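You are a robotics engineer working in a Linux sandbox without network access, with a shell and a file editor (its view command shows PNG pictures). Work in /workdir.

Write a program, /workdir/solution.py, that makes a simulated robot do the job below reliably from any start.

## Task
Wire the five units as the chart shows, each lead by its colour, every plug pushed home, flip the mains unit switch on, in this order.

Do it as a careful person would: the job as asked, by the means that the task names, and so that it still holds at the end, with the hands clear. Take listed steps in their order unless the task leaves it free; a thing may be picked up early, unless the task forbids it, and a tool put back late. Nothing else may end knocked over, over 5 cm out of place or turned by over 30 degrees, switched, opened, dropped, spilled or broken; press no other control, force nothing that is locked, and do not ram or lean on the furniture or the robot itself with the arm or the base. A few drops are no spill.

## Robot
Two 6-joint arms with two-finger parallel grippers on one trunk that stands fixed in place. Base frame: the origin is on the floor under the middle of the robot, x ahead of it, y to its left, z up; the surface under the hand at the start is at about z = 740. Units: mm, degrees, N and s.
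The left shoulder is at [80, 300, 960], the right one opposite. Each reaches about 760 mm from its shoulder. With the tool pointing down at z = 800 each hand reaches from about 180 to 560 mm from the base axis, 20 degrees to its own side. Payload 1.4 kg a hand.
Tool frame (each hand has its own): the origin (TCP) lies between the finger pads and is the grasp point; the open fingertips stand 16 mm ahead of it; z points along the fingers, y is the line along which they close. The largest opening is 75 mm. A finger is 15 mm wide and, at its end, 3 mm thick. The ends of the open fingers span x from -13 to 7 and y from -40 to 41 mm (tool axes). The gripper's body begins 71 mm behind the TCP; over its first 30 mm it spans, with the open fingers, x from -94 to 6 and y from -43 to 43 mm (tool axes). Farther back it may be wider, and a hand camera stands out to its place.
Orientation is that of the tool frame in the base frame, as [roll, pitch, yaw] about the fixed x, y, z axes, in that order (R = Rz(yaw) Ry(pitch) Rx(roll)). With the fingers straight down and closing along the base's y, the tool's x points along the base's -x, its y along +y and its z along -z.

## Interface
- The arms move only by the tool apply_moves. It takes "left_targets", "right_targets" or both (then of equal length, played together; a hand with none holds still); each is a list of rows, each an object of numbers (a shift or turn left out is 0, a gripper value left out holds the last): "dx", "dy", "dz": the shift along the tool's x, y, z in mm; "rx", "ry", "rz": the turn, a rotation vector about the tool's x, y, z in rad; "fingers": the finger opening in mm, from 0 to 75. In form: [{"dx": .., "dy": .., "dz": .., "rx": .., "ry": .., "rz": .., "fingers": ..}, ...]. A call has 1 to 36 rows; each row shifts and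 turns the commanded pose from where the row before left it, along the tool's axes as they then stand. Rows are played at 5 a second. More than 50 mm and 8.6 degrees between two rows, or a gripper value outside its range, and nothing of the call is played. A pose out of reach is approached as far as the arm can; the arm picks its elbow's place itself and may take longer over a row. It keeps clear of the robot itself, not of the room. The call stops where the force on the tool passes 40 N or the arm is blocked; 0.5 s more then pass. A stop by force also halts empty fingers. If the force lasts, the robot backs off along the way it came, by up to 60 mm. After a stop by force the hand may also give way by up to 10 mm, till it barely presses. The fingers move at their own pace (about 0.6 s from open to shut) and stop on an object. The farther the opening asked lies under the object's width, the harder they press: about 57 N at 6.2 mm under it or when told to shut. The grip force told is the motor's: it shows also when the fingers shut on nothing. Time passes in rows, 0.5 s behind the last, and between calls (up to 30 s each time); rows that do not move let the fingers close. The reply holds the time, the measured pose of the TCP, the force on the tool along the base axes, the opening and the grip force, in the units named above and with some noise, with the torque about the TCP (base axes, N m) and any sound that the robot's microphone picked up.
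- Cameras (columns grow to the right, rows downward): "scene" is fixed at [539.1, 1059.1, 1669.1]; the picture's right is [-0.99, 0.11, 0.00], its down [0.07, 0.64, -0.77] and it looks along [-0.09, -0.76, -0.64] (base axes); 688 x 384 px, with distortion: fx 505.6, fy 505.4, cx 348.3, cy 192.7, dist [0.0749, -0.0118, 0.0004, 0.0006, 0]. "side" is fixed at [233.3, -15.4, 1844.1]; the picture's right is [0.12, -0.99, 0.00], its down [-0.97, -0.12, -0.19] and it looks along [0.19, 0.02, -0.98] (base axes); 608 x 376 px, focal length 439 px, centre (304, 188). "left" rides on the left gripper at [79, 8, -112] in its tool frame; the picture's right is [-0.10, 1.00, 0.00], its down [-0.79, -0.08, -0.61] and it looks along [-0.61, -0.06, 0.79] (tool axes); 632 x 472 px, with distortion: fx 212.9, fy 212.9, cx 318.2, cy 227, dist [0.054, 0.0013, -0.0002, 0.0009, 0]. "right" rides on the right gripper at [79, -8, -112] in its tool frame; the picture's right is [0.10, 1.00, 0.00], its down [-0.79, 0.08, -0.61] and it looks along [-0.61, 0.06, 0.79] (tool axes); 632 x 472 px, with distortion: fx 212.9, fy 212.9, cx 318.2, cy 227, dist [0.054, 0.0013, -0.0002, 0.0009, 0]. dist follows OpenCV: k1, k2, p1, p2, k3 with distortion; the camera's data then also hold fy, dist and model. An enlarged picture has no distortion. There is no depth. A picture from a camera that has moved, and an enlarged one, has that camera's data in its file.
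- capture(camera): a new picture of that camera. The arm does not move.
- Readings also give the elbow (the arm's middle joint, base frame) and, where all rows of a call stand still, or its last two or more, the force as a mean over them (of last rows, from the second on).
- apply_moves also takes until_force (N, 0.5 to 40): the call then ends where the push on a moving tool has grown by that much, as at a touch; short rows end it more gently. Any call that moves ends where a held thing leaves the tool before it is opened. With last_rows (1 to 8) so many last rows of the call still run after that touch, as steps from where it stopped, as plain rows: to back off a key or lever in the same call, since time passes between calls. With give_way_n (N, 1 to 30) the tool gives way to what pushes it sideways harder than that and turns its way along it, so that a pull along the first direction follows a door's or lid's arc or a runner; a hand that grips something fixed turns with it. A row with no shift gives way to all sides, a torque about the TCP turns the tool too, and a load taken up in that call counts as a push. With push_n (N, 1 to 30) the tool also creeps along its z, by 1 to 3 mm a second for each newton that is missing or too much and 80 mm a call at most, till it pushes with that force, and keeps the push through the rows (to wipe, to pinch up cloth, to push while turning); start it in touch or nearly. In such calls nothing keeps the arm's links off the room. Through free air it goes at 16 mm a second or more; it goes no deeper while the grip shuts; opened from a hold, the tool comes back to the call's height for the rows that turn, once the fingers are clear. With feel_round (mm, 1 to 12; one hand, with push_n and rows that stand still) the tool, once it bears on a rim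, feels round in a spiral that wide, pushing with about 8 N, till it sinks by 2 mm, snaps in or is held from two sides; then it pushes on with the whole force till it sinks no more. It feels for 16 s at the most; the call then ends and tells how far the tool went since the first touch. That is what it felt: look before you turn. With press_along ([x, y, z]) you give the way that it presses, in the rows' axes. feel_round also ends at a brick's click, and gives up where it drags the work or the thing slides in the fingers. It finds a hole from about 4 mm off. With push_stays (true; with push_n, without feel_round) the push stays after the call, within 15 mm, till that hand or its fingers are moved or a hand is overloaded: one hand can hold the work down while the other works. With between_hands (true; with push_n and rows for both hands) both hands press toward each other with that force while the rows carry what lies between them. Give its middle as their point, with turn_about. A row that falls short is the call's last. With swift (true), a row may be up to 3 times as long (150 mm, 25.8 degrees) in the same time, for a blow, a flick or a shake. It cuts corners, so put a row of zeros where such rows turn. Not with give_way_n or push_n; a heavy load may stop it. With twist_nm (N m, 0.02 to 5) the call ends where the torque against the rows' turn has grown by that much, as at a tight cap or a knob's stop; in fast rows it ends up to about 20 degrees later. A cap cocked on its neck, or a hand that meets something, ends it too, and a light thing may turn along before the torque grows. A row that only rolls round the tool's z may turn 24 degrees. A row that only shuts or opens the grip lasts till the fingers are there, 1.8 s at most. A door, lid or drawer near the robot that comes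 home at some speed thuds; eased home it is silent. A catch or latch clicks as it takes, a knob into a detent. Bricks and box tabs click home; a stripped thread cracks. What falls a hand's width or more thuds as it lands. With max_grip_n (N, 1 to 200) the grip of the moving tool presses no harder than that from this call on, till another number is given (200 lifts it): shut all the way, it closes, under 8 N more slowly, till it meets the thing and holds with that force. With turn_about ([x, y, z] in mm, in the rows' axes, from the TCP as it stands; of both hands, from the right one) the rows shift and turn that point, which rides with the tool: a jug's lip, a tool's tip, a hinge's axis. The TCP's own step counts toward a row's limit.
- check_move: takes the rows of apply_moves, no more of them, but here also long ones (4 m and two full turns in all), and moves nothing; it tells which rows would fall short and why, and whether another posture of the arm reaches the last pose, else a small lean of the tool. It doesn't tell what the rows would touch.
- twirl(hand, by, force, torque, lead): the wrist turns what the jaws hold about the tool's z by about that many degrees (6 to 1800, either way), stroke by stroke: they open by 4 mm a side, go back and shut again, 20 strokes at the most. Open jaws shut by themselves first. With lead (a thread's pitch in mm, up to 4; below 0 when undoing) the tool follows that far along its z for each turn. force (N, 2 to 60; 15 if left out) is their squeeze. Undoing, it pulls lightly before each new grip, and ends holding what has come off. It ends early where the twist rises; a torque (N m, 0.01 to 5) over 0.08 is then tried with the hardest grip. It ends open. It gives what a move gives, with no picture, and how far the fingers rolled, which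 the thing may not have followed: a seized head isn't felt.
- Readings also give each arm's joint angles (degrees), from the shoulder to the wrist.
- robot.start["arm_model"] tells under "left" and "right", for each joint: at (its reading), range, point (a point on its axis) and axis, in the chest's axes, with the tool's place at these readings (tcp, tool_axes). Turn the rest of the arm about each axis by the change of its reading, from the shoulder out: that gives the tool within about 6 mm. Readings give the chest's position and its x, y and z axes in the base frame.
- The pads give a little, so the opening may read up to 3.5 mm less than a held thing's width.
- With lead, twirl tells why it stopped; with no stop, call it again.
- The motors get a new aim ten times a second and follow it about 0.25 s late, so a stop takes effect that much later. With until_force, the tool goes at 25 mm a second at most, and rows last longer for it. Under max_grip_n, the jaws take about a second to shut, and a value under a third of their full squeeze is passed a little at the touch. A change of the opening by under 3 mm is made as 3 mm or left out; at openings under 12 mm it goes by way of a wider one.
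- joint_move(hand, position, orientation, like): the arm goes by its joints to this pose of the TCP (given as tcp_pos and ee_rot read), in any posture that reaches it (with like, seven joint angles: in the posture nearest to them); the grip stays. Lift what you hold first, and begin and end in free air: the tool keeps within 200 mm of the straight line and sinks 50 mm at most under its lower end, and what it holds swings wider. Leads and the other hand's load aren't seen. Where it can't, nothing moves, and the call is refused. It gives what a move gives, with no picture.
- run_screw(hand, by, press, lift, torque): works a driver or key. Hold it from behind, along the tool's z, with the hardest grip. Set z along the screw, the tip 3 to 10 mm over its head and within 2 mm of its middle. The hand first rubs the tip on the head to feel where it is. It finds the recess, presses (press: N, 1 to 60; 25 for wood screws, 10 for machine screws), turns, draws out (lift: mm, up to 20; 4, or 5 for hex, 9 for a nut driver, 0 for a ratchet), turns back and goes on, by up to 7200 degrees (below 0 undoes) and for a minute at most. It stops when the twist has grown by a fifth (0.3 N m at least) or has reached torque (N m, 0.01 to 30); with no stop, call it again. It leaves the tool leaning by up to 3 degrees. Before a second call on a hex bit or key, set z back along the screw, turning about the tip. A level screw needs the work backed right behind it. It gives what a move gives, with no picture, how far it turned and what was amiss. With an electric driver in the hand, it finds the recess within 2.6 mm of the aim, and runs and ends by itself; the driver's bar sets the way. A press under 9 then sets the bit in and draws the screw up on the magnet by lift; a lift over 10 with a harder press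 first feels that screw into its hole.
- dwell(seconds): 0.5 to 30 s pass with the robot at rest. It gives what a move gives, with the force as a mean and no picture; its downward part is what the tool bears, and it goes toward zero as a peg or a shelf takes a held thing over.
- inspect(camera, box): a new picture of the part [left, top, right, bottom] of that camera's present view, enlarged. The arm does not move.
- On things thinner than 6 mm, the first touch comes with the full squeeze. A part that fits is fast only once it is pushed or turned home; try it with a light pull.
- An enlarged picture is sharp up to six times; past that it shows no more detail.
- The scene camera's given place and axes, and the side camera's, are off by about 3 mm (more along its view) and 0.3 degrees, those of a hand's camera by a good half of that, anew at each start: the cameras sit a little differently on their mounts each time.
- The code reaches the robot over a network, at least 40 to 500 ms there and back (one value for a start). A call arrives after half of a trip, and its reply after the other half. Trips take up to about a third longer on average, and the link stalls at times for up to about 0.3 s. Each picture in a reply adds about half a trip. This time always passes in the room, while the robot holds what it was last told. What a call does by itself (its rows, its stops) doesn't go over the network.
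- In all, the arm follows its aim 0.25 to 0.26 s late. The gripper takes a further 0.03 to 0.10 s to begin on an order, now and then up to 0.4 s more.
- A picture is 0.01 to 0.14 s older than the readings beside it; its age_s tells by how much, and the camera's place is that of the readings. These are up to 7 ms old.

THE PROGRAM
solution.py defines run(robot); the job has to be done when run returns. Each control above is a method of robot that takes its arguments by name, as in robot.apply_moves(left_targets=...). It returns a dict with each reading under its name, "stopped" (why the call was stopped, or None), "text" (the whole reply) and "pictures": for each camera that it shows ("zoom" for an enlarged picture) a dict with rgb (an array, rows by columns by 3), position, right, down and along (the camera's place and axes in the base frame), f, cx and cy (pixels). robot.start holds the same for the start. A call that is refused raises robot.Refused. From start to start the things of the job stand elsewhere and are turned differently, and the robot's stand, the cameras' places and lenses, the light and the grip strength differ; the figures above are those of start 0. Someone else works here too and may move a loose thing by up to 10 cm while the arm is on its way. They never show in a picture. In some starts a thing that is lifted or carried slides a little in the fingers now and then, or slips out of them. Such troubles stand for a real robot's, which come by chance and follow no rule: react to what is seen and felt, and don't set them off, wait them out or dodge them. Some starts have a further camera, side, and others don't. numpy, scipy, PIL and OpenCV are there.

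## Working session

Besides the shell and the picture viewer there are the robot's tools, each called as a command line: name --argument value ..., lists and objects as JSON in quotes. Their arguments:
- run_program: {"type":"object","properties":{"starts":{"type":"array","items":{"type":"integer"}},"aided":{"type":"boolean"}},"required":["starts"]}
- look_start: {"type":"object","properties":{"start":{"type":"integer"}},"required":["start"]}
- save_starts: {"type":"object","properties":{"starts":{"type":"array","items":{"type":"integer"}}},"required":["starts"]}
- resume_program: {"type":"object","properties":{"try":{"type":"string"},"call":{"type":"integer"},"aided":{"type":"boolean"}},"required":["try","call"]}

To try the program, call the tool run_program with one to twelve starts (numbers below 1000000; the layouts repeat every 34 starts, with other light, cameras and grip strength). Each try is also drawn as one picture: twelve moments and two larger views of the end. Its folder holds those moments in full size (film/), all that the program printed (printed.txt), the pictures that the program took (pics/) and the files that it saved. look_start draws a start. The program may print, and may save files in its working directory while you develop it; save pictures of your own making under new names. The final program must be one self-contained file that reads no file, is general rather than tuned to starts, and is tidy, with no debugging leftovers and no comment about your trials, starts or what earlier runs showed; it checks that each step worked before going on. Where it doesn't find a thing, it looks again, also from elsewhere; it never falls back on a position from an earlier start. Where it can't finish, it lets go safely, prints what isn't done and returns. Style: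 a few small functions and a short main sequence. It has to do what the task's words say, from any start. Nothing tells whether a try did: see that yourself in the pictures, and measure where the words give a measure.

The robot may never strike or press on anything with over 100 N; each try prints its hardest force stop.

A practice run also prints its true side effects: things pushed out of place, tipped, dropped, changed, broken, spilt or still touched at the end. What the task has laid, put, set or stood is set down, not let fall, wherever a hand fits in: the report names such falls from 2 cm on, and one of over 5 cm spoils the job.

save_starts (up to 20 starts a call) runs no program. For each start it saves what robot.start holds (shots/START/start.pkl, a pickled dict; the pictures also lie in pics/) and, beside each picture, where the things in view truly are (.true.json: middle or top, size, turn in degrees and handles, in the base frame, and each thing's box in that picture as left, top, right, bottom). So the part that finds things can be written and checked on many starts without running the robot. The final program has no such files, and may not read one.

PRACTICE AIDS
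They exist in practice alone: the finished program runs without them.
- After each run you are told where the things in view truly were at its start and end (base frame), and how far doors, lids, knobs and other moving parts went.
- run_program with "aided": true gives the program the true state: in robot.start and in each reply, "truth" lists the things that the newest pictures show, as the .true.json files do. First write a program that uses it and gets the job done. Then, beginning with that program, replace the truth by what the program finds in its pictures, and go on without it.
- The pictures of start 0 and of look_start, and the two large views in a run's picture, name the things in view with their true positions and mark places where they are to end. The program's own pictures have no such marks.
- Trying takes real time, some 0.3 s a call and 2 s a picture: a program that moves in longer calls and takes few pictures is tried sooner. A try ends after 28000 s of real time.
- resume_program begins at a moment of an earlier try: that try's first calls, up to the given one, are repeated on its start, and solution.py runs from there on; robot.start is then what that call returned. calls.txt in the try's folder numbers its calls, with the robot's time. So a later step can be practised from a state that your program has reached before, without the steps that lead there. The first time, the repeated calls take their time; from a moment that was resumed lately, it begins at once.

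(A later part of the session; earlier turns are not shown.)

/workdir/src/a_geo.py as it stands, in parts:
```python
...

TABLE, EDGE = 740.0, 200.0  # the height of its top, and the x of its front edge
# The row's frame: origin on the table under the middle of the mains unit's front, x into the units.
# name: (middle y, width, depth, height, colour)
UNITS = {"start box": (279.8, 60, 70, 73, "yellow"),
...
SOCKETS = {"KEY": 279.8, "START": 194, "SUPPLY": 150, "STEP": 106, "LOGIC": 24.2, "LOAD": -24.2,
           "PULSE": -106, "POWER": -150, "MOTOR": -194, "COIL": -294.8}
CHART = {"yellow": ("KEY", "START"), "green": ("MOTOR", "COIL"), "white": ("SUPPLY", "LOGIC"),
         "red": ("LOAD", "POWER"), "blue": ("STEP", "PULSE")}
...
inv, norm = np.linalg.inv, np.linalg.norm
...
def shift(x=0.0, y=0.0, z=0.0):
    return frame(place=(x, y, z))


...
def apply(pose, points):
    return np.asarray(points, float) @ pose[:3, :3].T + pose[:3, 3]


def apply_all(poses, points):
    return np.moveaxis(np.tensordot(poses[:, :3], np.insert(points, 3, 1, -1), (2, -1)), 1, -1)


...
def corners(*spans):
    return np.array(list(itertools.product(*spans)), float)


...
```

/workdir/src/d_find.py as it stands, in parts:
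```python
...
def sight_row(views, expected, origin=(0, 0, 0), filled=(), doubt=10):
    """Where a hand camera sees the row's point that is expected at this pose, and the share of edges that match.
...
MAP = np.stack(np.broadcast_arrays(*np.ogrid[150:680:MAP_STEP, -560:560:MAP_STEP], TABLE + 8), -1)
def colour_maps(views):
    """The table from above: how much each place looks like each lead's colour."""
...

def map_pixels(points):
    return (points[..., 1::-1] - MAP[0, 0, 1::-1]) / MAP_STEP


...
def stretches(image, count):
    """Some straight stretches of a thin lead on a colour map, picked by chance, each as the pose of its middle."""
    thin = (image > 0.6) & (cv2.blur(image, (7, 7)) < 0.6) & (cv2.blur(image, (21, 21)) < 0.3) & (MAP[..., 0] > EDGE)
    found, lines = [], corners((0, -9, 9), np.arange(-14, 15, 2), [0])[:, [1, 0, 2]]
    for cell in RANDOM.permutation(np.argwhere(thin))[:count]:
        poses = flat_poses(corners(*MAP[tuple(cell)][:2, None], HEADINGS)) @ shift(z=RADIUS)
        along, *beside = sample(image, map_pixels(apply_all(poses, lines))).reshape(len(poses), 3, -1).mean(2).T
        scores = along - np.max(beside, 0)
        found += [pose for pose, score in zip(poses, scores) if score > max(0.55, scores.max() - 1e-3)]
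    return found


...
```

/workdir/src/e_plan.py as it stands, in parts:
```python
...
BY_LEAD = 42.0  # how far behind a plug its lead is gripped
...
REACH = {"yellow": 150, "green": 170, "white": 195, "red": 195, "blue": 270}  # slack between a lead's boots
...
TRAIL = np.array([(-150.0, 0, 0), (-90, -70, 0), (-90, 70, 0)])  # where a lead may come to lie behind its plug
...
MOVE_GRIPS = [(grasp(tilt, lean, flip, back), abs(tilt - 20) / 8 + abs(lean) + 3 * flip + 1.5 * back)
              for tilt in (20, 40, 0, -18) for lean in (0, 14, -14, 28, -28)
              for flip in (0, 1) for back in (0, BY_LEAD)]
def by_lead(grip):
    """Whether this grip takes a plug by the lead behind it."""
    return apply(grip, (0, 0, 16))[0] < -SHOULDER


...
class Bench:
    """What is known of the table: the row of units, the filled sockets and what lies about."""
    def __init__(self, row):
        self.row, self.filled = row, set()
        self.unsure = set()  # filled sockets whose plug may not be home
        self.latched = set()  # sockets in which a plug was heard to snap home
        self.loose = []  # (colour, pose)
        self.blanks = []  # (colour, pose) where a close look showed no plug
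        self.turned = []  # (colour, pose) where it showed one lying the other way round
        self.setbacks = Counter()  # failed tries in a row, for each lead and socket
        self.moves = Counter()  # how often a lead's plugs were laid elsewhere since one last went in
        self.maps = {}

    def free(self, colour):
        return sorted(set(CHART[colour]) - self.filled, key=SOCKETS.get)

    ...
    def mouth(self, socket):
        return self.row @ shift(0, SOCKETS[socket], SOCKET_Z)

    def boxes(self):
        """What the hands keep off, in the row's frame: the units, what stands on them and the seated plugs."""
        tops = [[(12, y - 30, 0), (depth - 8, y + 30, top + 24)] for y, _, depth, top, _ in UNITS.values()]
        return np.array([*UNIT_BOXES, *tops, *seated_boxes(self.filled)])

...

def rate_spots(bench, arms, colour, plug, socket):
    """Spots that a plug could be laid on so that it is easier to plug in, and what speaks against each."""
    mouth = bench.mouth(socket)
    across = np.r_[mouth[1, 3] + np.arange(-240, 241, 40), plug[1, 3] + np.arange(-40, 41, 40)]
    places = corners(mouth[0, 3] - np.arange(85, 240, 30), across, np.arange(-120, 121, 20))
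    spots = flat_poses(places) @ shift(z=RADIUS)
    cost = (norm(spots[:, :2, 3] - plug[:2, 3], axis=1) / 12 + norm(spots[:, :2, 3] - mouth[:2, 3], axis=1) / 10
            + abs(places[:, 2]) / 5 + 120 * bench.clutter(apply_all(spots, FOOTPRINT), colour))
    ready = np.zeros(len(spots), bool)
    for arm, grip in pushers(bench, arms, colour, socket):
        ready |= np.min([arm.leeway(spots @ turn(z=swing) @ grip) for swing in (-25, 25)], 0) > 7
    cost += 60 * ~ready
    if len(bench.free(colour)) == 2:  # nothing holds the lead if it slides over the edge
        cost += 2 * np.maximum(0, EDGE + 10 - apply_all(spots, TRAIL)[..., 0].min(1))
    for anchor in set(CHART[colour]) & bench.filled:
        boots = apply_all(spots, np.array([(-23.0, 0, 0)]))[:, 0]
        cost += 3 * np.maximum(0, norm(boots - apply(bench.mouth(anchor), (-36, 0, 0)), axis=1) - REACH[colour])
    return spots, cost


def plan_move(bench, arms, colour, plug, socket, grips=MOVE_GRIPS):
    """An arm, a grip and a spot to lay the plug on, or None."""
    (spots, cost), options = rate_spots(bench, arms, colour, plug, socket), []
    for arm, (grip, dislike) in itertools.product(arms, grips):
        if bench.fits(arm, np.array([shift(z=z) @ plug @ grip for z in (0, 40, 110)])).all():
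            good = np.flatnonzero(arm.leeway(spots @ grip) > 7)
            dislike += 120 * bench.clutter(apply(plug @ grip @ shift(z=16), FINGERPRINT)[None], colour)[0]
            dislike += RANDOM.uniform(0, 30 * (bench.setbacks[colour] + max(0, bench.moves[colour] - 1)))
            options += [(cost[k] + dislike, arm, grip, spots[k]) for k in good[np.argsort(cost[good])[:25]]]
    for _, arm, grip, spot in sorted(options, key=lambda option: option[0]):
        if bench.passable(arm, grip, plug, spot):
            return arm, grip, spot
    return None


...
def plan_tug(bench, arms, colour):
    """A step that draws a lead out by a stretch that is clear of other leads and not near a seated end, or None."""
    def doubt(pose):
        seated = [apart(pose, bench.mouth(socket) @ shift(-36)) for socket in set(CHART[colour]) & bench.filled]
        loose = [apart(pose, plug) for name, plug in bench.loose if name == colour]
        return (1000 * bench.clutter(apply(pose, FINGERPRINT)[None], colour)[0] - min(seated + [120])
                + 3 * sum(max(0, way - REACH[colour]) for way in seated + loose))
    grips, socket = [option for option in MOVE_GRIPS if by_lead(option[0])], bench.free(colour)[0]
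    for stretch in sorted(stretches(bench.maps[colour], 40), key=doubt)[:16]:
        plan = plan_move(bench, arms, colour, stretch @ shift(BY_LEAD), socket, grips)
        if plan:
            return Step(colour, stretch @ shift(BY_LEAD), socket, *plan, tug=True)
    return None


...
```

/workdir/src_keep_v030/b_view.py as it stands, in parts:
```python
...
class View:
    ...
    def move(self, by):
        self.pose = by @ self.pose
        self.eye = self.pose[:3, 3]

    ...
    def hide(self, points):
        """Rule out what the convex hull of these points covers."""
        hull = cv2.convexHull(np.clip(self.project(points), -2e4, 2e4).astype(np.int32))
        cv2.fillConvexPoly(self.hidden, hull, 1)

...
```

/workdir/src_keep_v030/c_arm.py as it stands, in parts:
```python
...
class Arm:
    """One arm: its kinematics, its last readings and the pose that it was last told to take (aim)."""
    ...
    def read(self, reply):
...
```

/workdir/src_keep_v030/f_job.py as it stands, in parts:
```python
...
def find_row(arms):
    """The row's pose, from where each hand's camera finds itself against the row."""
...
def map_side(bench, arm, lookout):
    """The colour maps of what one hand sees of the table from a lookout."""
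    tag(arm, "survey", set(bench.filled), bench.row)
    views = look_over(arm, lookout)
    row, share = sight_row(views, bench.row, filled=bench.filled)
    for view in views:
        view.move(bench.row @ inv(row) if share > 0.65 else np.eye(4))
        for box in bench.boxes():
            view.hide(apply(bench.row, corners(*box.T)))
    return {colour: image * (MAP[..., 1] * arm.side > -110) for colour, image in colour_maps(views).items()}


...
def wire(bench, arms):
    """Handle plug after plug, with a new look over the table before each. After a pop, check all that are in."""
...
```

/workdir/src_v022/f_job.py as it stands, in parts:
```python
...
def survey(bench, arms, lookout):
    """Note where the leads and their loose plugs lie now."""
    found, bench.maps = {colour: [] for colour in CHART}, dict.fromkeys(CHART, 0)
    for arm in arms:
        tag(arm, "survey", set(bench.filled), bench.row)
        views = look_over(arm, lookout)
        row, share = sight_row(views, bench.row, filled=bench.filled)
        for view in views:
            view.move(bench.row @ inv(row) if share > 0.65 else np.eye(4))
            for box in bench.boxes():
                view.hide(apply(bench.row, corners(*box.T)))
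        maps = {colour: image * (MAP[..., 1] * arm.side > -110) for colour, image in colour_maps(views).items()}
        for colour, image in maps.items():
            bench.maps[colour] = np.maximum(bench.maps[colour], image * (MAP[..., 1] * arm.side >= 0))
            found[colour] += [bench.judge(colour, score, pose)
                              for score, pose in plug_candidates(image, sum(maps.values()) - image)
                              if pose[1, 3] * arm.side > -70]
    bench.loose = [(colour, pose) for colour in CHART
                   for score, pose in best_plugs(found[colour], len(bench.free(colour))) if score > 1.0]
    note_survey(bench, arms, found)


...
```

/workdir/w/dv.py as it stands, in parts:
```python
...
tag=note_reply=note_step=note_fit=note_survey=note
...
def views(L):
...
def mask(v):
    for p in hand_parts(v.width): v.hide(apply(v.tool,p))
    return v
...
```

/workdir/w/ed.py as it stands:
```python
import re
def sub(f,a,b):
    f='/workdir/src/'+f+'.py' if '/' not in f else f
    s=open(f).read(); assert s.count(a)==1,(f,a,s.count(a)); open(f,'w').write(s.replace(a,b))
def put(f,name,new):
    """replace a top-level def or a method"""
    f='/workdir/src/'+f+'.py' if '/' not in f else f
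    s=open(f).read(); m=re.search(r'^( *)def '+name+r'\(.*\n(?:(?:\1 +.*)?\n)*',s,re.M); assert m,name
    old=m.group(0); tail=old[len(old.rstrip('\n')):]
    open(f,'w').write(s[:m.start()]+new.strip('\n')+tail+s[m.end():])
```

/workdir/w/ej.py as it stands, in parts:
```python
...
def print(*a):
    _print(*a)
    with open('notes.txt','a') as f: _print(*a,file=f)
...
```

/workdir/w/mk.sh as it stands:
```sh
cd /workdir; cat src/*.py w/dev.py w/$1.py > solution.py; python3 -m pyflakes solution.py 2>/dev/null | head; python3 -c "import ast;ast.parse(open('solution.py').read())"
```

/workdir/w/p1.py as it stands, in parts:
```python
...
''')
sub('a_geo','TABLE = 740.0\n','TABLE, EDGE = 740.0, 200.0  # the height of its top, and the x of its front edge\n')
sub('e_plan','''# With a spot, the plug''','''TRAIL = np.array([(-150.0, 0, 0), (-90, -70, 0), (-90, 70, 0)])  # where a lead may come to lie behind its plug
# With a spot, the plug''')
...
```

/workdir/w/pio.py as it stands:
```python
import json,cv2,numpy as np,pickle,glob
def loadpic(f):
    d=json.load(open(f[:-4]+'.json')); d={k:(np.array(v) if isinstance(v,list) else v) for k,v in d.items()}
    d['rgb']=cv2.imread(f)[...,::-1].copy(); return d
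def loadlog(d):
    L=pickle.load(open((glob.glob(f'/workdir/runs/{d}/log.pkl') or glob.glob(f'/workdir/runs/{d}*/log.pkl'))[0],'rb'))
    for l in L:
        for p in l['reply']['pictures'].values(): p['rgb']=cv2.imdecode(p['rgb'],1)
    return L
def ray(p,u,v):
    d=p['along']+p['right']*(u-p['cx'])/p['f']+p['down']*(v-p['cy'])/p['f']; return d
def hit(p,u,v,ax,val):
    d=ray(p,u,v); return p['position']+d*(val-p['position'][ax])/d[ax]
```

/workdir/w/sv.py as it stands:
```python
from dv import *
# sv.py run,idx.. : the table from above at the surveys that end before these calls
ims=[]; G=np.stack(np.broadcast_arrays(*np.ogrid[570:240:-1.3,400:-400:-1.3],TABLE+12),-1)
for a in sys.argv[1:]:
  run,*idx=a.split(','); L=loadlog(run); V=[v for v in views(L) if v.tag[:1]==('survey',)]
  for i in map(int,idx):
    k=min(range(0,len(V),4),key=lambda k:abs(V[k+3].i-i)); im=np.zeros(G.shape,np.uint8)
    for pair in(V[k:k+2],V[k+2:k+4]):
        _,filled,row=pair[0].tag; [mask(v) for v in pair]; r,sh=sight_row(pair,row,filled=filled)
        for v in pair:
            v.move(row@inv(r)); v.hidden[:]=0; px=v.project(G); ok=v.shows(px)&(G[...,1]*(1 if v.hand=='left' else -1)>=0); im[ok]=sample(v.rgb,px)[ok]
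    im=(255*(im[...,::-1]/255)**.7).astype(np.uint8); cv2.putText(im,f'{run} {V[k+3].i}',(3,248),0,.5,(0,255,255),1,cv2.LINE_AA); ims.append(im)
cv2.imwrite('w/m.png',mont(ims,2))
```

View /workdir/w/m.png

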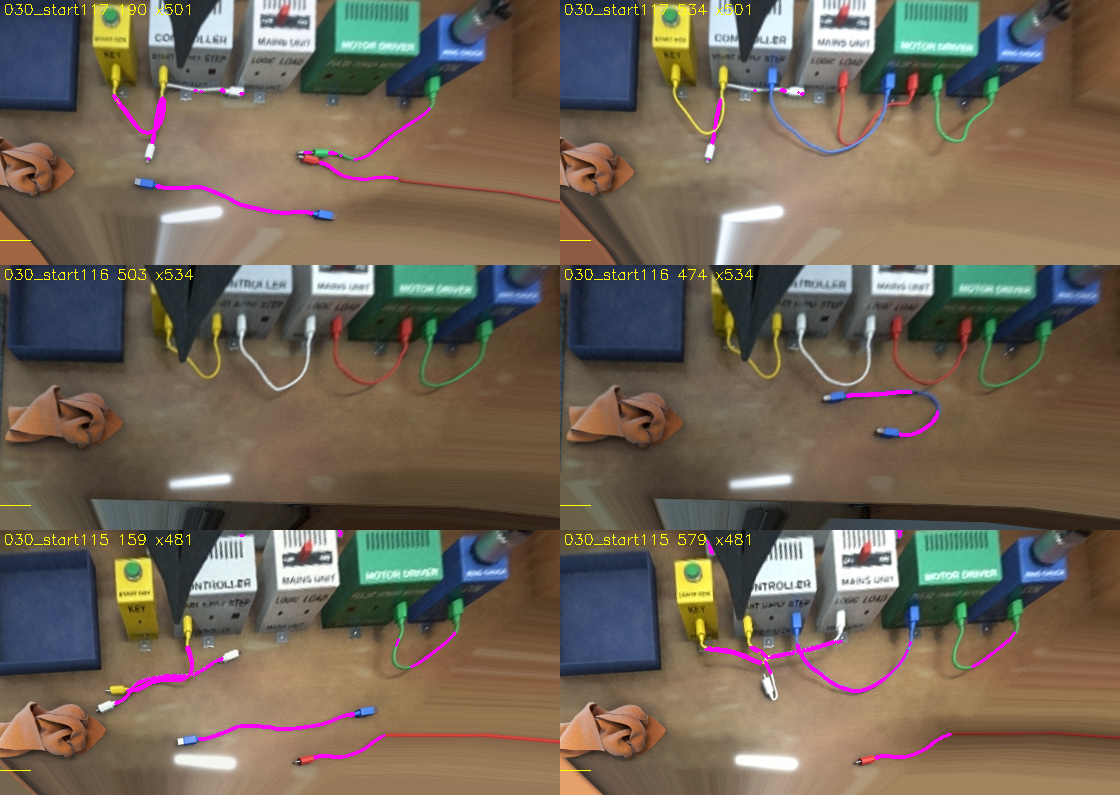

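```bash
cd /workdir && cat > w/p2.py <<'EOF'
import sys; sys.path.insert(0,'/workdir/w')
from ed import *
sub('d_find',' & (MAP[..., 0] > EDGE)','')
sub('a_geo','TABLE, EDGE = 740.0, 200.0  # the height of its top, and the x of its front edge\n','TABLE = 740.0\n')
sub('a_geo','# name: (middle y,','EDGE = -325.0  # the x of the table\'s front edge\n# name: (middle y,')
sub('e_plan','EDGE + 10 - apply_all(spots, TRAIL)','EDGE + 10 - apply_all(inv(bench.row) @ spots, TRAIL)')
EOF
python3 w/p2.py; cat > w/e430.py <<'EOF'
exec(open('/workdir/w/ej.py').read())
def main(robot):
    global LIMIT
    class F: start=pickle.load(open('/workdir/shots/116/start.pkl','rb'))
    arms=[Arm(F,h) for h in('left','right')]
    for arm in arms:
        arm.robot=robot; arm.read(robot.start); arm.aim=arm.pose
    bench=Bench(find_row(arms)); bench.filled=set(SOCKETS)-{'STEP','PULSE'}; bench.latched=set(bench.filled)
    LIMIT=10
    try: wire(bench,arms)
    except Trouble as t: print(t)
EOF
sh w/mk.sh e430
```

```text
(no output)
```

resume_program --try "030_start116" --call 430 --aided true

```text
start 116: the program ran to its end; ended at 1219 s after 375 calls; force stops 0; side effects: none; picture: runs/033_start116/film.png
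truly, at the start (base frame, mm): yellow lead middle [468.0, 50.0, 744.0]; yellow plug middle [465.0, 164.0, 747.0], turned 2.0 degrees; yellow plug middle [472.0, -63.0, 747.0], turned -178.0 degrees; green lead middle [469.0, -316.0, 744.0]; green plug middle [452.0, -185.0, 747.0], turned 17.0 degrees; green plug middle [492.0, -446.0, 747.0], turned -174.0 degrees; white lead middle [368.0, 84.0, 743.0]; white plug middle [349.0, 217.0, 747.0], turned 8.0 degrees; white plug middle [387.0, -50.0, 747.0], turned -172.0 degrees; red lead middle [435.0, -345.0, 743.0]; red plug middle [388.0, -218.0, 747.0], turned 20.0 degrees; red plug middle [482.0, -471.0, 747.0], turned -160.0 degrees; blue lead middle [310.0, -132.0, 743.0]; blue plug middle [276.0, 42.0, 747.0], turned 11.0 degrees; blue plug middle [343.0, -308.0, 747.0], turned -169.0 degrees; mains unit switch middle [573.0, -51.0, 828.0], slid to 0.0 (shut 0.0, open 18.0)
truly, at the end (base frame, mm): yellow lead middle [456.0, 166.0, 776.0]; yellow plug middle [517.0, 220.0, 780.0], turned -90.0 degrees; yellow plug middle [517.0, 134.0, 780.0], turned -90.0 degrees; green lead middle [453.0, -303.0, 770.0]; green plug middle [525.0, -254.0, 780.0], turned -90.0 degrees; green plug middle [525.0, -355.0, 780.0], turned -90.0 degrees; white lead middle [446.0, 20.0, 782.0]; white plug middle [514.0, 89.0, 780.0], turned -87.0 degrees; white plug middle [514.0, -35.0, 780.0], turned -93.0 degrees; red lead middle [447.0, -144.0, 775.0]; red plug middle [515.0, -84.0, 780.0], turned -89.0 degrees; red plug middle [515.0, -210.0, 780.0], turned -160.0 degrees; blue lead middle [417.0, -57.0, 775.0]; blue plug middle [516.0, -166.0, 780.0], turned -91.0 degrees; blue plug middle [394.0, -45.0, 747.0], turned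 63.0 degrees; mains unit switch middle [573.0, -51.0, 828.0], slid to 0.0 (shut 0.0, open 18.0)
truly, parts that move: mains unit switch slides from 0 (shut) to 18 (open) mm: 0 at the start, 0 to 0 on the way, 0 at the end
blue lead: the plug was held back on its way
blue lead: the fingers did not close on the plug
blue lead: the fingers did not close on the plug
blue lead: the fingers did not close on the plug
blue lead: the fingers did not close on the plug
blue lead: the plug was held back on its way
no plug is home in STEP, and the switch is left off
real 707
```

```bash
cd /workdir && cp w/final.py solution.py; grep -vE "feel|push|fit|costs|  lead|hover" runs/033_start116/notes.txt | cut -c1-170
```

```text
6 t737 row [(0.78), (0.72)]
12 t745 row [(0.74), (0.66)]
18 t754 row [(0.78), (0.79)]
18 t754 row (524.4178822062815-59.010665083280294j) -0.5830569432241451
24 t764 survey  ~y(452,156|-140 1.17) ~g(490,-256|0 0.46) ~w(246,114|-80 1.17) ~r(492,-206|-10 0.46) b(334,-90|80 1.53 !-1,9,0|22) b(406,6|100 1.47 !3,-2,-1|92) ~b(410,-1
24 t764 == blue [406.   6.] 100 STEP right [  0. -40.   0.] 
31 t780 take 0 [ 3.7 -0.8  4.6  0.4 -0.9  0.1]
32 t780 width 13.3
32 t780 ROLL [380.5    6.98 754.  ] [-67.66   2.61  26.85]
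37 t788 SNAG [-23. -11.  -5.]
41 t792 SNAG [-28. -12.   7.]
blue lead: the plug was held back on its way
70 t819 survey  ~y(482,106|-170 1.21) ~g(490,-256|0 0.47) ~w(500,14|-10 1.33) ~r(492,-48|10 0.91) b(390,34|20 1.58) b(486,320|150 1.34 !96,292,0|130) ~b(176,100|80 1.24)
70 t819 == blue [486. 320.] 150 STEP left [ 31.26  -0.   177.28] (array([440.5 , 206.98]), 60, '')
76 t837 take 0 [ 7.6  0.6  1.6  0.1 -1.   0. ]
77 t838 width 3.5
blue lead: the fingers did not close on the plug
103 t859 survey  ~y(494,186|60 1.23) ~g(490,-256|0 0.45) ~w(500,14|-10 1.33) ~r(492,-48|10 0.90) b(390,34|20 1.59) b(488,322|150 1.43 !98,294,0|130) ~b(176,100|80 1.11)
103 t859 == blue [488. 322.] 150 STEP left [ 31.26  -0.   177.28] (array([440.5 , 206.98]), 60, '')
109 t877 take 0 [ 6.5 -1.1  0.8 -0.  -0.6 -0. ]
110 t878 width 3.5
blue lead: the fingers did not close on the plug
136 t899 survey  ~y(452,148|-150 1.20) ~g(492,-254|0 0.50) ~w(500,14|-10 1.36) ~r(492,-48|10 0.90) b(390,34|20 1.59) b(492,320|150 1.44 !102,292,0|130) ~b(190,-28|170 1.0
136 t899 == blue [293.63 -17.  ] -150 PULSE left [ 31.26  -0.   177.28] (array([378.34, -85.01]), 40, 'LEAD TUG')
140 t906   aside 5.8
141 t913 take 0 [ 3.  -1.6  5.7 -0.6 -0.3 -0. ]
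142 t914 width 2.2
171 t943 survey  ~y(482,106|-170 1.22) ~g(490,-256|0 0.45) ~w(500,14|-10 1.30) ~r(492,-48|10 0.92) b(310,-146|-110 1.56) b(490,320|150 1.45 !304,354,146|8) ~b(178,98|80 1
171 t943 == blue [490. 320.] 150 STEP left [ 31.26  -0.   177.28] (array([440.5 , 206.98]), 60, '')
177 t962 take 0 [ 6.8 -1.5  3.5 -0.4 -0.8 -0.4]
178 t963 width 3.5
blue lead: the fingers did not close on the plug
210 t988 survey  ~y(480,106|-170 1.22) ~g(492,-256|0 0.50) ~w(500,14|-10 1.34) ~r(492,-48|10 0.92) b(310,-146|-110 1.57) b(180,98|80 1.13 !-6,132,146|-62) ~b(320,-126|50 
210 t988 == blue [ 328. -144.] -90 PULSE right [-13.89  17.91  -2.2 ] (array([ 378.34, -144.  ]), 0, 'LEAD TUG')
213 t995   aside -0.5
215 t1001 take 0 [10.4  4.9  3.2  2.2 -0.8 -0.5]
216 t1002 width 1.9
249 t1031 survey  ~y(468,176|40 1.23) ~g(490,-256|0 0.49) ~w(500,14|-10 1.33) ~r(492,-48|10 0.88) b(386,-154|-40 1.57) b(194,-90|-180 0.99 !9,-2,147|39) ~b(290,-120|-170 
249 t1031 == blue [ 386. -154.] -40 PULSE right [  0. -40.   0.] 
256 t1051 take 24 [-1.4  2.9  0.9 -0.1 -0.2  0.5]
257 t1052 width 14.2
259 t1054 held 0.73 [ 7.4 -0.5 -2.2 -0.1  2.4 -1.2]
276 t1091 HOME
298 t1110 survey  ~y(468,176|40 1.23) ~g(492,-256|0 0.49) ~w(440,58|120 1.30) ~r(484,-50|-180 0.85) b(176,-138|-160 1.37 !1,-4,26|40) ~b(288,-154|-180 1.06)
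298 t1110 == blue [ 176. -138.] -160 STEP right [  26.68  -42.01 -168.48] (array([ 350.5, -138. ]), -20, 'LEAD')
302 t1117   aside 13.6
304 t1126 take 0 [ 4.8 -2.  20.1 -0.5  2.7 -2.4]
305 t1127 width 0.0
blue lead: the fingers did not close on the plug
331 t1150 survey  ~y(494,186|60 1.22) ~g(492,-256|0 0.46) ~w(502,14|-10 1.32) ~r(492,-48|10 0.90) b(180,-136|-170 1.30 !3,-5,22|28) ~b(292,-160|-30 1.12)
331 t1150 == blue [ 389.36 -171.29] -10 STEP right [0. 0. 0.] (array([410.5 , -33.02]), 0, 'LEAD TUG')
335 t1159   aside -5.6
336 t1165 take 0 [ 0.5  2.4  4.4  0.1 -0.7 -0.1]
337 t1166 width 1.3
340 t1171 SNAG [-21.  39.   5.]
344 t1176 SNAG [-21.  45.  18.]
blue lead: the plug was held back on its way
360 t1192 survey  ~y(466,168|40 1.13) ~g(492,-256|0 0.53) ~w(246,114|-80 1.19) ~r(494,-70|0 0.45) b(208,-96|-160 1.58) ~b(448,-88|100 0.94)
360 t1192 == blue [208. -96.] -160 STEP right [-28.16   0.   177.8 ] (array([410.5 , -33.02]), -20, 'LEAD')
364 t1200   aside 0.9
365 t1204 take 0 [ 4.   5.   2.3  0.6 -0.3 -0. ]
366 t1205 width 1.8
no plug is home in STEP, and the switch is left off
real 707
```

```bash
cd /workdir && python3 w/sv.py 033_start116,$(grep survey runs/033_start116/notes.txt | cut -d' ' -f1 | tr '\n' ',' | sed 's/,$//')
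```

```text
(no output)
```

View /workdir/w/m.png

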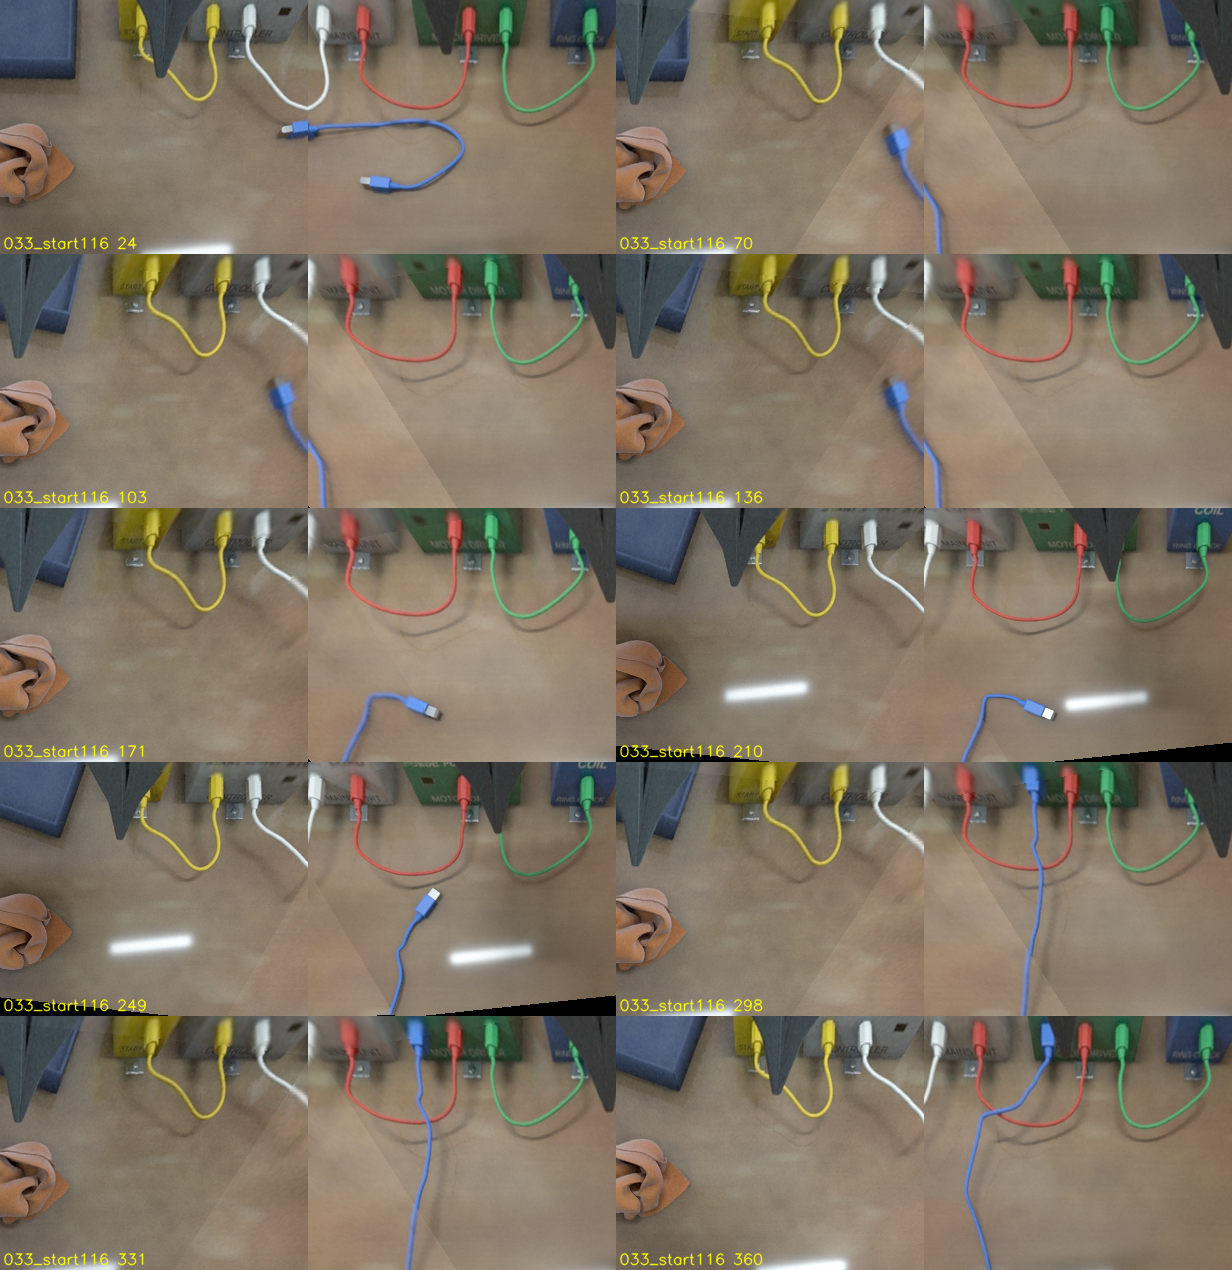

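```bash
cd /workdir && cat > w/p3.py <<'EOF'
import sys; sys.path.insert(0,'/workdir/w')
from ed import *
sub('d_find','''def map_pixels(points):''','''def bulk(image):
    """The places of a colour map on and round what is too broad to be a lead."""
    inner = cv2.erode((image > 0.4).astype(np.uint8), np.ones((19, 19)), borderValue=0)
    return cv2.dilate(inner, np.ones((35, 35))) > 0


def map_pixels(points):''')
sub('e_plan','''        self.maps = {}
''','''        self.maps = {}  # for each colour, where its lead shows
        self.others = dict.fromkeys(CHART, False)  # for each colour, where other things of that colour stand
''')
sub('f_job','''    return {colour: image * (MAP[..., 1] * arm.side > -110) for colour, image in colour_maps(views).items()}
''','''    maps = {colour: image * (MAP[..., 1] * arm.side > -110) for colour, image in colour_maps(views).items()}
    bench.others = {colour: bench.others[colour] | bulk(image) for colour, image in maps.items()}
    return {colour: image * ~bench.others[colour] for colour, image in maps.items()}
''')
sub('e_plan','def rate_spots(bench, arms, colour, plug, socket):','def rate_spots(bench, arms, colour, plug, socket, tug=False):')
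sub('e_plan','''        boots = apply_all(spots, np.array([(-23.0, 0, 0)]))[:, 0]
        cost += 3 * np.maximum(0, norm(boots - apply(bench.mouth(anchor), (-36, 0, 0)), axis=1) - REACH[colour])
''','''        fixed, pulled = apply(bench.mouth(anchor), (-36, 0, 0)), np.array([(-BY_LEAD if tug else -23.0, 0, 0)])
        slack = norm(apply(plug, pulled) - fixed) + 15 if tug else REACH[colour]
        cost += 3 * np.maximum(0, norm(apply_all(spots, pulled)[:, 0] - fixed, axis=1) - slack)
''')
sub('e_plan','def plan_move(bench, arms, colour, plug, socket, grips=MOVE_GRIPS):','def plan_move(bench, arms, colour, plug, socket, tug=False):')
sub('e_plan','''rate_spots(bench, arms, colour, plug, socket), []
''','''rate_spots(bench, arms, colour, plug, socket, tug), []
    grips = [(grip, dislike) for grip, dislike in MOVE_GRIPS if by_lead(grip) or not tug]
''')
sub('e_plan','''    grips, socket = [option for option in MOVE_GRIPS if by_lead(option[0])], bench.free(colour)[0]
''','''    socket = bench.free(colour)[0]
''')
sub('e_plan','stretch @ shift(BY_LEAD), socket, grips)','stretch @ shift(BY_LEAD), socket, tug=True)')
sub('e_plan','min(seated + [120])','min(seated + [0.75 * REACH[colour]])')
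EOF
python3 w/p3.py; cat > w/tb.py <<'EOF'
from dv import *
# how much the bulk mask covers, and where, over logged surveys
import collections
for d in sorted(glob.glob('runs/028_*'))[:12]+['runs/033_start116']:
    L=loadlog(d[5:]); V=[v for v in views(L) if v.tag[:1]==('survey',)]; O=dict.fromkeys(CHART,False)
    for k in list(range(0,len(V),2))[:8]:
        pair=V[k:k+2]; _,filled,row=pair[0].tag; [mask(v) for v in pair]; b=Bench(row); b.filled=filled
        r,sh=sight_row(pair,row,filled=filled)
        for v in pair:
            v.move(row@inv(r) if sh>.65 else np.eye(4))
            for box in b.boxes(): v.hide(apply(row,corners(*box.T)))
        side=1 if pair[0].hand=='left' else -1
        for c,im in colour_maps(pair).items(): O[c]=O[c]|bulk(im*(MAP[...,1]*side>-110))
    s=''
    for c,m in O.items():
        n,lab,st,_=cv2.connectedComponentsWithStats(m.astype(np.uint8))
        for k in range(1,n):
            P=apply(inv(row),MAP[lab==k]); s+=' %s x%.0f..%.0f y%.0f..%.0f;'%(c,P[:,0].min(),P[:,0].max(),P[:,1].min(),P[:,1].max())
    print(d[5:],s,flush=True)
EOF
timeout 560 python3 w/tb.py
```

```text
028_start100  blue x-72..156 y356..517;
028_start102  blue x-73..158 y353..517;
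028_start103  blue x-72..165 y357..514;
028_start104  blue x-71..157 y357..520;
028_start105  blue x-71..162 y355..518;
028_start106  blue x-74..154 y356..520;
028_start107  blue x-72..189 y355..519;
028_start108  blue x-74..195 y355..616;
028_start109  blue x-71..150 y356..520;
028_start110  blue x-74..192 y355..521;
028_start111  blue x-73..155 y355..517;
028_start99  blue x-74..197 y356..568;
033_start116  blue x-72..150 y349..618;
```

```bash
cd /workdir && sed -i 's/LIMIT=10/LIMIT=14/' w/e430.py && sh w/mk.sh e430
```

```text
(no output)
```

resume_program --try "030_start116" --call 430 --aided true

```text
start 116: the program ran to its end; ended at 1369 s after 434 calls; force stops 0; side effects: none; picture: runs/034_start116/film.png
truly, at the start (base frame, mm): yellow lead middle [468.0, 50.0, 744.0]; yellow plug middle [465.0, 164.0, 747.0], turned 2.0 degrees; yellow plug middle [472.0, -63.0, 747.0], turned -178.0 degrees; green lead middle [469.0, -316.0, 744.0]; green plug middle [452.0, -185.0, 747.0], turned 17.0 degrees; green plug middle [492.0, -446.0, 747.0], turned -174.0 degrees; white lead middle [368.0, 84.0, 743.0]; white plug middle [349.0, 217.0, 747.0], turned 8.0 degrees; white plug middle [387.0, -50.0, 747.0], turned -172.0 degrees; red lead middle [435.0, -345.0, 743.0]; red plug middle [388.0, -218.0, 747.0], turned 20.0 degrees; red plug middle [482.0, -471.0, 747.0], turned -160.0 degrees; blue lead middle [310.0, -132.0, 743.0]; blue plug middle [276.0, 42.0, 747.0], turned 11.0 degrees; blue plug middle [343.0, -308.0, 747.0], turned -169.0 degrees; mains unit switch middle [573.0, -51.0, 828.0], slid to 0.0 (shut 0.0, open 18.0)
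truly, at the end (base frame, mm): yellow lead middle [456.0, 166.0, 776.0]; yellow plug middle [517.0, 220.0, 780.0], turned -90.0 degrees; yellow plug middle [517.0, 134.0, 780.0], turned -90.0 degrees; green lead middle [453.0, -303.0, 770.0]; green plug middle [525.0, -254.0, 780.0], turned -90.0 degrees; green plug middle [525.0, -355.0, 780.0], turned -90.0 degrees; white lead middle [472.0, 23.0, 788.0]; white plug middle [514.0, 90.0, 781.0], turned -89.0 degrees; white plug middle [513.0, -36.0, 780.0], turned -90.0 degrees; red lead middle [447.0, -144.0, 775.0]; red plug middle [515.0, -84.0, 780.0], turned -90.0 degrees; red plug middle [515.0, -210.0, 780.0], turned -161.0 degrees; blue lead middle [364.0, -25.0, 758.0]; blue plug middle [516.0, 45.0, 780.0], turned -88.0 degrees; blue plug middle [297.0, -71.0, 749.0], turned -66.0 degrees; mains unit switch middle [573.0, -51.0, 828.0], slid to 0.0 (shut 0.0, open 18.0)
truly, parts that move: mains unit switch slides from 0 (shut) to 18 (open) mm: 0 at the start, 0 to 0 on the way, 0 at the end
blue lead: the plug was held back on its way
blue lead: the plug was held back on its way
no plug is home in PULSE, and the switch is left off
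real 1049
```

```bash
cd /workdir && cp w/final.py solution.py; R=$(ls runs | tail -1); grep -vE "feel|push|fit|costs|  lead|hover" runs/$R/notes.txt | sed 's/ ~[ygwr]([^)]*)//g' | cut -c1-170
```

```text
6 t737 row [(0.78), (0.69)]
12 t745 row [(0.72), (0.67)]
18 t753 row [(0.8), (0.76)]
18 t753 row (527.2001149068635-59.76182126742569j) -0.667354055182732
24 t763 survey  b(336,-94|80 1.55 !1,5,0|22) b(406,6|100 1.44 !3,-2,-1|92) ~b(414,-174|-100 0.95)
24 t763 == blue [406.   6.] 100 STEP right [  0. -40.   0.] 
31 t779 take 0 [ 4.  -1.2  5.   0.4 -0.9  0.1]
32 t780 width 13.4
32 t780 ROLL [353.43   6.23 754.  ] [-67.66   2.61  26.85]
36 t786 SNAG [-31. -13. -12.]
40 t790 SNAG [-49. -17.  16.]
blue lead: the plug was held back on its way
69 t817 survey  b(414,28|60 1.57 !4,4,-2|86) b(196,-96|120 1.51 !3,6,0|-127) ~b(296,-164|0 1.06)
69 t817 == blue [414.  28.] 60 STEP right [  0. -40.   0.] 
76 t833 take 0 [ 2.8 -0.5  3.7  0.4 -1.  -0.4]
77 t834 width 13.3
77 t834 ROLL [353.43  28.   754.  ] [-67.66   2.61  26.85]
80 t838 SNAG [-28.  11.  -7.]
84 t843 SNAG [-58.  21.  28.]
blue lead: the plug was held back on its way
119 t872 survey  b(404,-14|10 1.58) b(282,-64|-160 1.10 !-120,-48,0|-172) ~b(194,-74|-150 1.03)
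119 t872 == blue [404. -14.] 10 STEP right [  0. -40.   0.] (array([413.43, -33.77]), 0, '')
126 t888 take 0 [-0.3  2.5  1.   0.7 -0.2  0.1]
127 t889 width 14.1
158 t914 survey  b(412,-22|10 1.57) b(280,-62|-170 1.07 !-129,-37,0|-176) ~b(180,72|80 1.02)
158 t914 == blue [412. -22.] 10 STEP left [  0. -40.   0.] 
166 t934 take 24 [-2.4 -2.9 -0.1 -0.5 -0.2 -0.1]
167 t935 width 14.1
169 t937 held 0.77 [ 1.   0.3  0.3 -0.4 -0.6 -0.1]
181 t956 slid 0.6439857641515161 0.8676811023868928
187 t972 MISS
204 t1009 HOME
214 t1021 survey  b(186,8|160 1.26 !12,8,27|-18) ~b(472,62|10 0.81)
214 t1021 == blue [269.36   9.29] 10 PULSE right [27.77 17.64  4.4 ] (array([380.97, -85.75]), 0, 'LEAD TUG')
218 t1030   aside 9.9
220 t1038 take 0 [-0.4 -2.   7.3  1.3  1.8 -1.3]
221 t1039 width 2.2
236 t1056 survey  b(244,-90|160 1.48) ~b(470,16|50 0.84)
236 t1056 == blue [244. -90.] 160 PULSE right [-28.16   0.   177.8 ] (array([ 380.97, -130.  ]), -40, '')
243 t1073 take 0 [ 3.8 -1.  16.8  0.   1.3 -0.6]
244 t1074 width 13.3
261 t1094 survey  b(322,-168|-70 1.57) ~b(300,-118|110 0.85)
261 t1094 == blue [ 322. -168.] -70 PULSE right [  0. -20.   0.] (array([ 380.97, -168.  ]), 0, '')
267 t1108 take 0 [ 0.8  2.5  0.   0.1 -0.3 -0.1]
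268 t1109 width 13.4
282 t1124 survey  b(382,-162|-20 1.59) ~b(392,-46|-140 0.90)
282 t1124 == blue [ 382. -162.] -20 PULSE right [  0. -40.   0.] 
288 t1140 take 0 [-4.2 -1.5  0.8 -1.3  0.2  0. ]
289 t1141 width 13.1
289 t1141 ROLL [290.97 -85.75 754.  ] [57.25 36.07 26.1 ]
305 t1160 survey  b(300,-66|10 1.55) ~b(348,-52|-140 0.86)
305 t1160 == blue [300. -66.] 10 PULSE left [  0.     0.   180.01] (array([ 380.97, -106.  ]), 20, '')
312 t1180 take 0 [-0.  -3.1  2.5 -0.8 -0.4 -0.1]
313 t1180 width 13.1
327 t1196 survey  b(346,-114|20 1.54) ~b(474,14|-160 0.84)
327 t1196 == blue [ 346. -114.] 20 PULSE right [  0. -34.   0.] 
333 t1214 take 0 [-2.  -0.7  2.3  0.2  0.1  0.2]
334 t1214 width 13.1
334 t1214 ROLL [290.97 -85.75 754.  ] [57.25 36.07 26.1 ]
350 t1233 survey  b(296,-68|10 1.49) ~b(344,-62|-140 0.81)
350 t1233 == blue [296. -68.] 10 PULSE right [0. 0. 0.] (array([ 380.97, -108.  ]), 0, '')
357 t1252 take 0 [ 0.   1.8  4.3  0.3 -0.4  0.3]
358 t1253 width 13.1
372 t1269 survey  b(356,-112|30 1.30) ~b(474,14|-160 0.82)
372 t1269 == blue [ 356. -112.] 30 PULSE right [  0. -40.   0.] 
378 t1286 take 0 [ 4.9  3.1  2.   1.2 -1.7  0.1]
379 t1287 width 13.1
379 t1287 ROLL [290.97 -85.75 754.  ] [57.25 36.07 26.1 ]
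395 t1303 survey  b(292,-64|10 1.49) ~b(344,-58|-140 0.85)
395 t1303 == blue [292. -64.] 10 PULSE right [-14.   0.   0.] (array([ 380.97, -104.  ]), 0, '')
403 t1324 take 0 [ 0.2  1.7  0.9  0.4 -0.1  0.4]
404 t1326 width 13.1
418 t1341 survey  b(352,-112|40 1.29) ~b(470,12|50 0.83)
418 t1341 == blue [ 352. -112.] 40 PULSE right [  0. -40.   0.] 
424 t1355 take 0 [ 6.   4.6  2.4  1.3 -2.2 -0.1]
425 t1356 width 13.3
425 t1356 ROLL [290.97 -85.75 754.  ] [57.25 36.07 26.1 ]
no plug is home in PULSE, and the switch is left off
real 1049
```

```bash
cd /workdir && wc -l runs/034_start116/calls.txt; head -2 runs/034_start116/calls.txt; grep -n -m3 "1124\.\|1118\.\|1117\." runs/034_start116/calls.txt; python3 - <<'EOF'
import sys; sys.path.insert(0,'/workdir/w')
from dv import *
L=loadlog('034_start116')
for i in range(274,306):
    l=L[i]; r=l['reply']; print(i,l['call'][:7],r.get('clock'),[(t['centre'],t['yaw'],t['tilt']) for t in r.get('truth') or [] if t['name']=='blue plug' and t['centre'][0]<500])
print([t for t in L[282]['reply']['truth'] if t['name']=='blue plug'])
EOF
```

```text
864 runs/034_start116/calls.txt
1 1.2 s joint_move
2 2.6 s apply_moves
703:703 1117.4 s apply_moves
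274 apply_m 1119.0 [([383.0, -164.0, 750.0], -108.0, 90)]
275 apply_m 1120.0 [([383.0, -164.0, 750.0], -108.0, 90)]
276 joint_m 1121.0 [([383.0, -164.0, 750.0], -108.0, 90)]
277 apply_m 1122.0 [([383.0, -164.0, 750.0], -108.0, 90)]
278 capture None [([383.0, -164.0, 750.0], -108.0, 90)]
279 inspect None [([383.0, -164.0, 750.0], -108.0, 90)]
280 joint_m 1123.8 [([383.0, -164.0, 750.0], -108.0, 90)]
281 capture None [([383.0, -164.0, 750.0], -108.0, 90)]
282 inspect None [([383.0, -164.0, 750.0], -108.0, 90)]
283 joint_m 1126.8 [([383.0, -164.0, 750.0], -108.0, 90)]
284 apply_m 1131.0 [([383.0, -164.0, 750.0], -108.0, 90)]
285 inspect None [([383.0, -164.0, 750.0], -108.0, 90)]
286 apply_m 1136.8 [([383.0, -164.0, 750.0], -108.0, 90)]
287 inspect None [([383.0, -164.0, 750.0], -108.0, 90)]
288 apply_m 1140.3 [([383.0, -164.0, 750.0], -108.0, 90)]
289 apply_m 1141.3 [([383.0, -166.0, 750.0], -71.0, 89)]
290 apply_m 1142.9 [([381.0, -167.0, 793.0], -54.0, 88)]
291 apply_m 1144.6 [([351.0, -139.0, 790.0], -57.0, 75)]
292 apply_m 1146.2 [([308.0, -102.0, 789.0], -45.0, 72)]
293 apply_m 1147.4 [([290.0, -86.0, 788.0], -40.0, 75)]
294 apply_m 1149.5 [([288.0, -84.0, 752.0], -39.0, 76)]
295 apply_m 1150.5 [([299.0, -73.0, 749.0], -84.0, 90)]
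296 apply_m 1151.9 [([299.0, -73.0, 749.0], -84.0, 90)]
297 apply_m 1153.5 [([299.0, -73.0, 749.0], -84.0, 90)]
298 apply_m 1154.5 [([299.0, -73.0, 749.0], -84.0, 90)]
299 joint_m 1155.6 [([299.0, -73.0, 749.0], -84.0, 90)]
300 apply_m 1156.6 [([299.0, -73.0, 749.0], -84.0, 90)]
301 capture None [([299.0, -73.0, 749.0], -84.0, 90)]
302 inspect None [([299.0, -73.0, 749.0], -84.0, 90)]
303 joint_m 1159.7 [([299.0, -73.0, 749.0], -84.0, 90)]
304 capture None [([299.0, -73.0, 749.0], -84.0, 90)]
305 inspect None [([299.0, -73.0, 749.0], -84.0, 90)]
[{'name': 'blue plug', 'centre': [516.0, 46.0, 780.0], 'size': [15.0, 14.0, 49.0], 'yaw': -90.0, 'tilt': 91, 'foot_top_z': [772.0, 787.0]}, {'name': 'blue plug', 'centre': [383.0, -164.0, 750.0], 'size': [15.0, 14.0, 49.0], 'yaw': -108.0, 'tilt': 90, 'foot_top_z': [740.0, 759.0]}]
```

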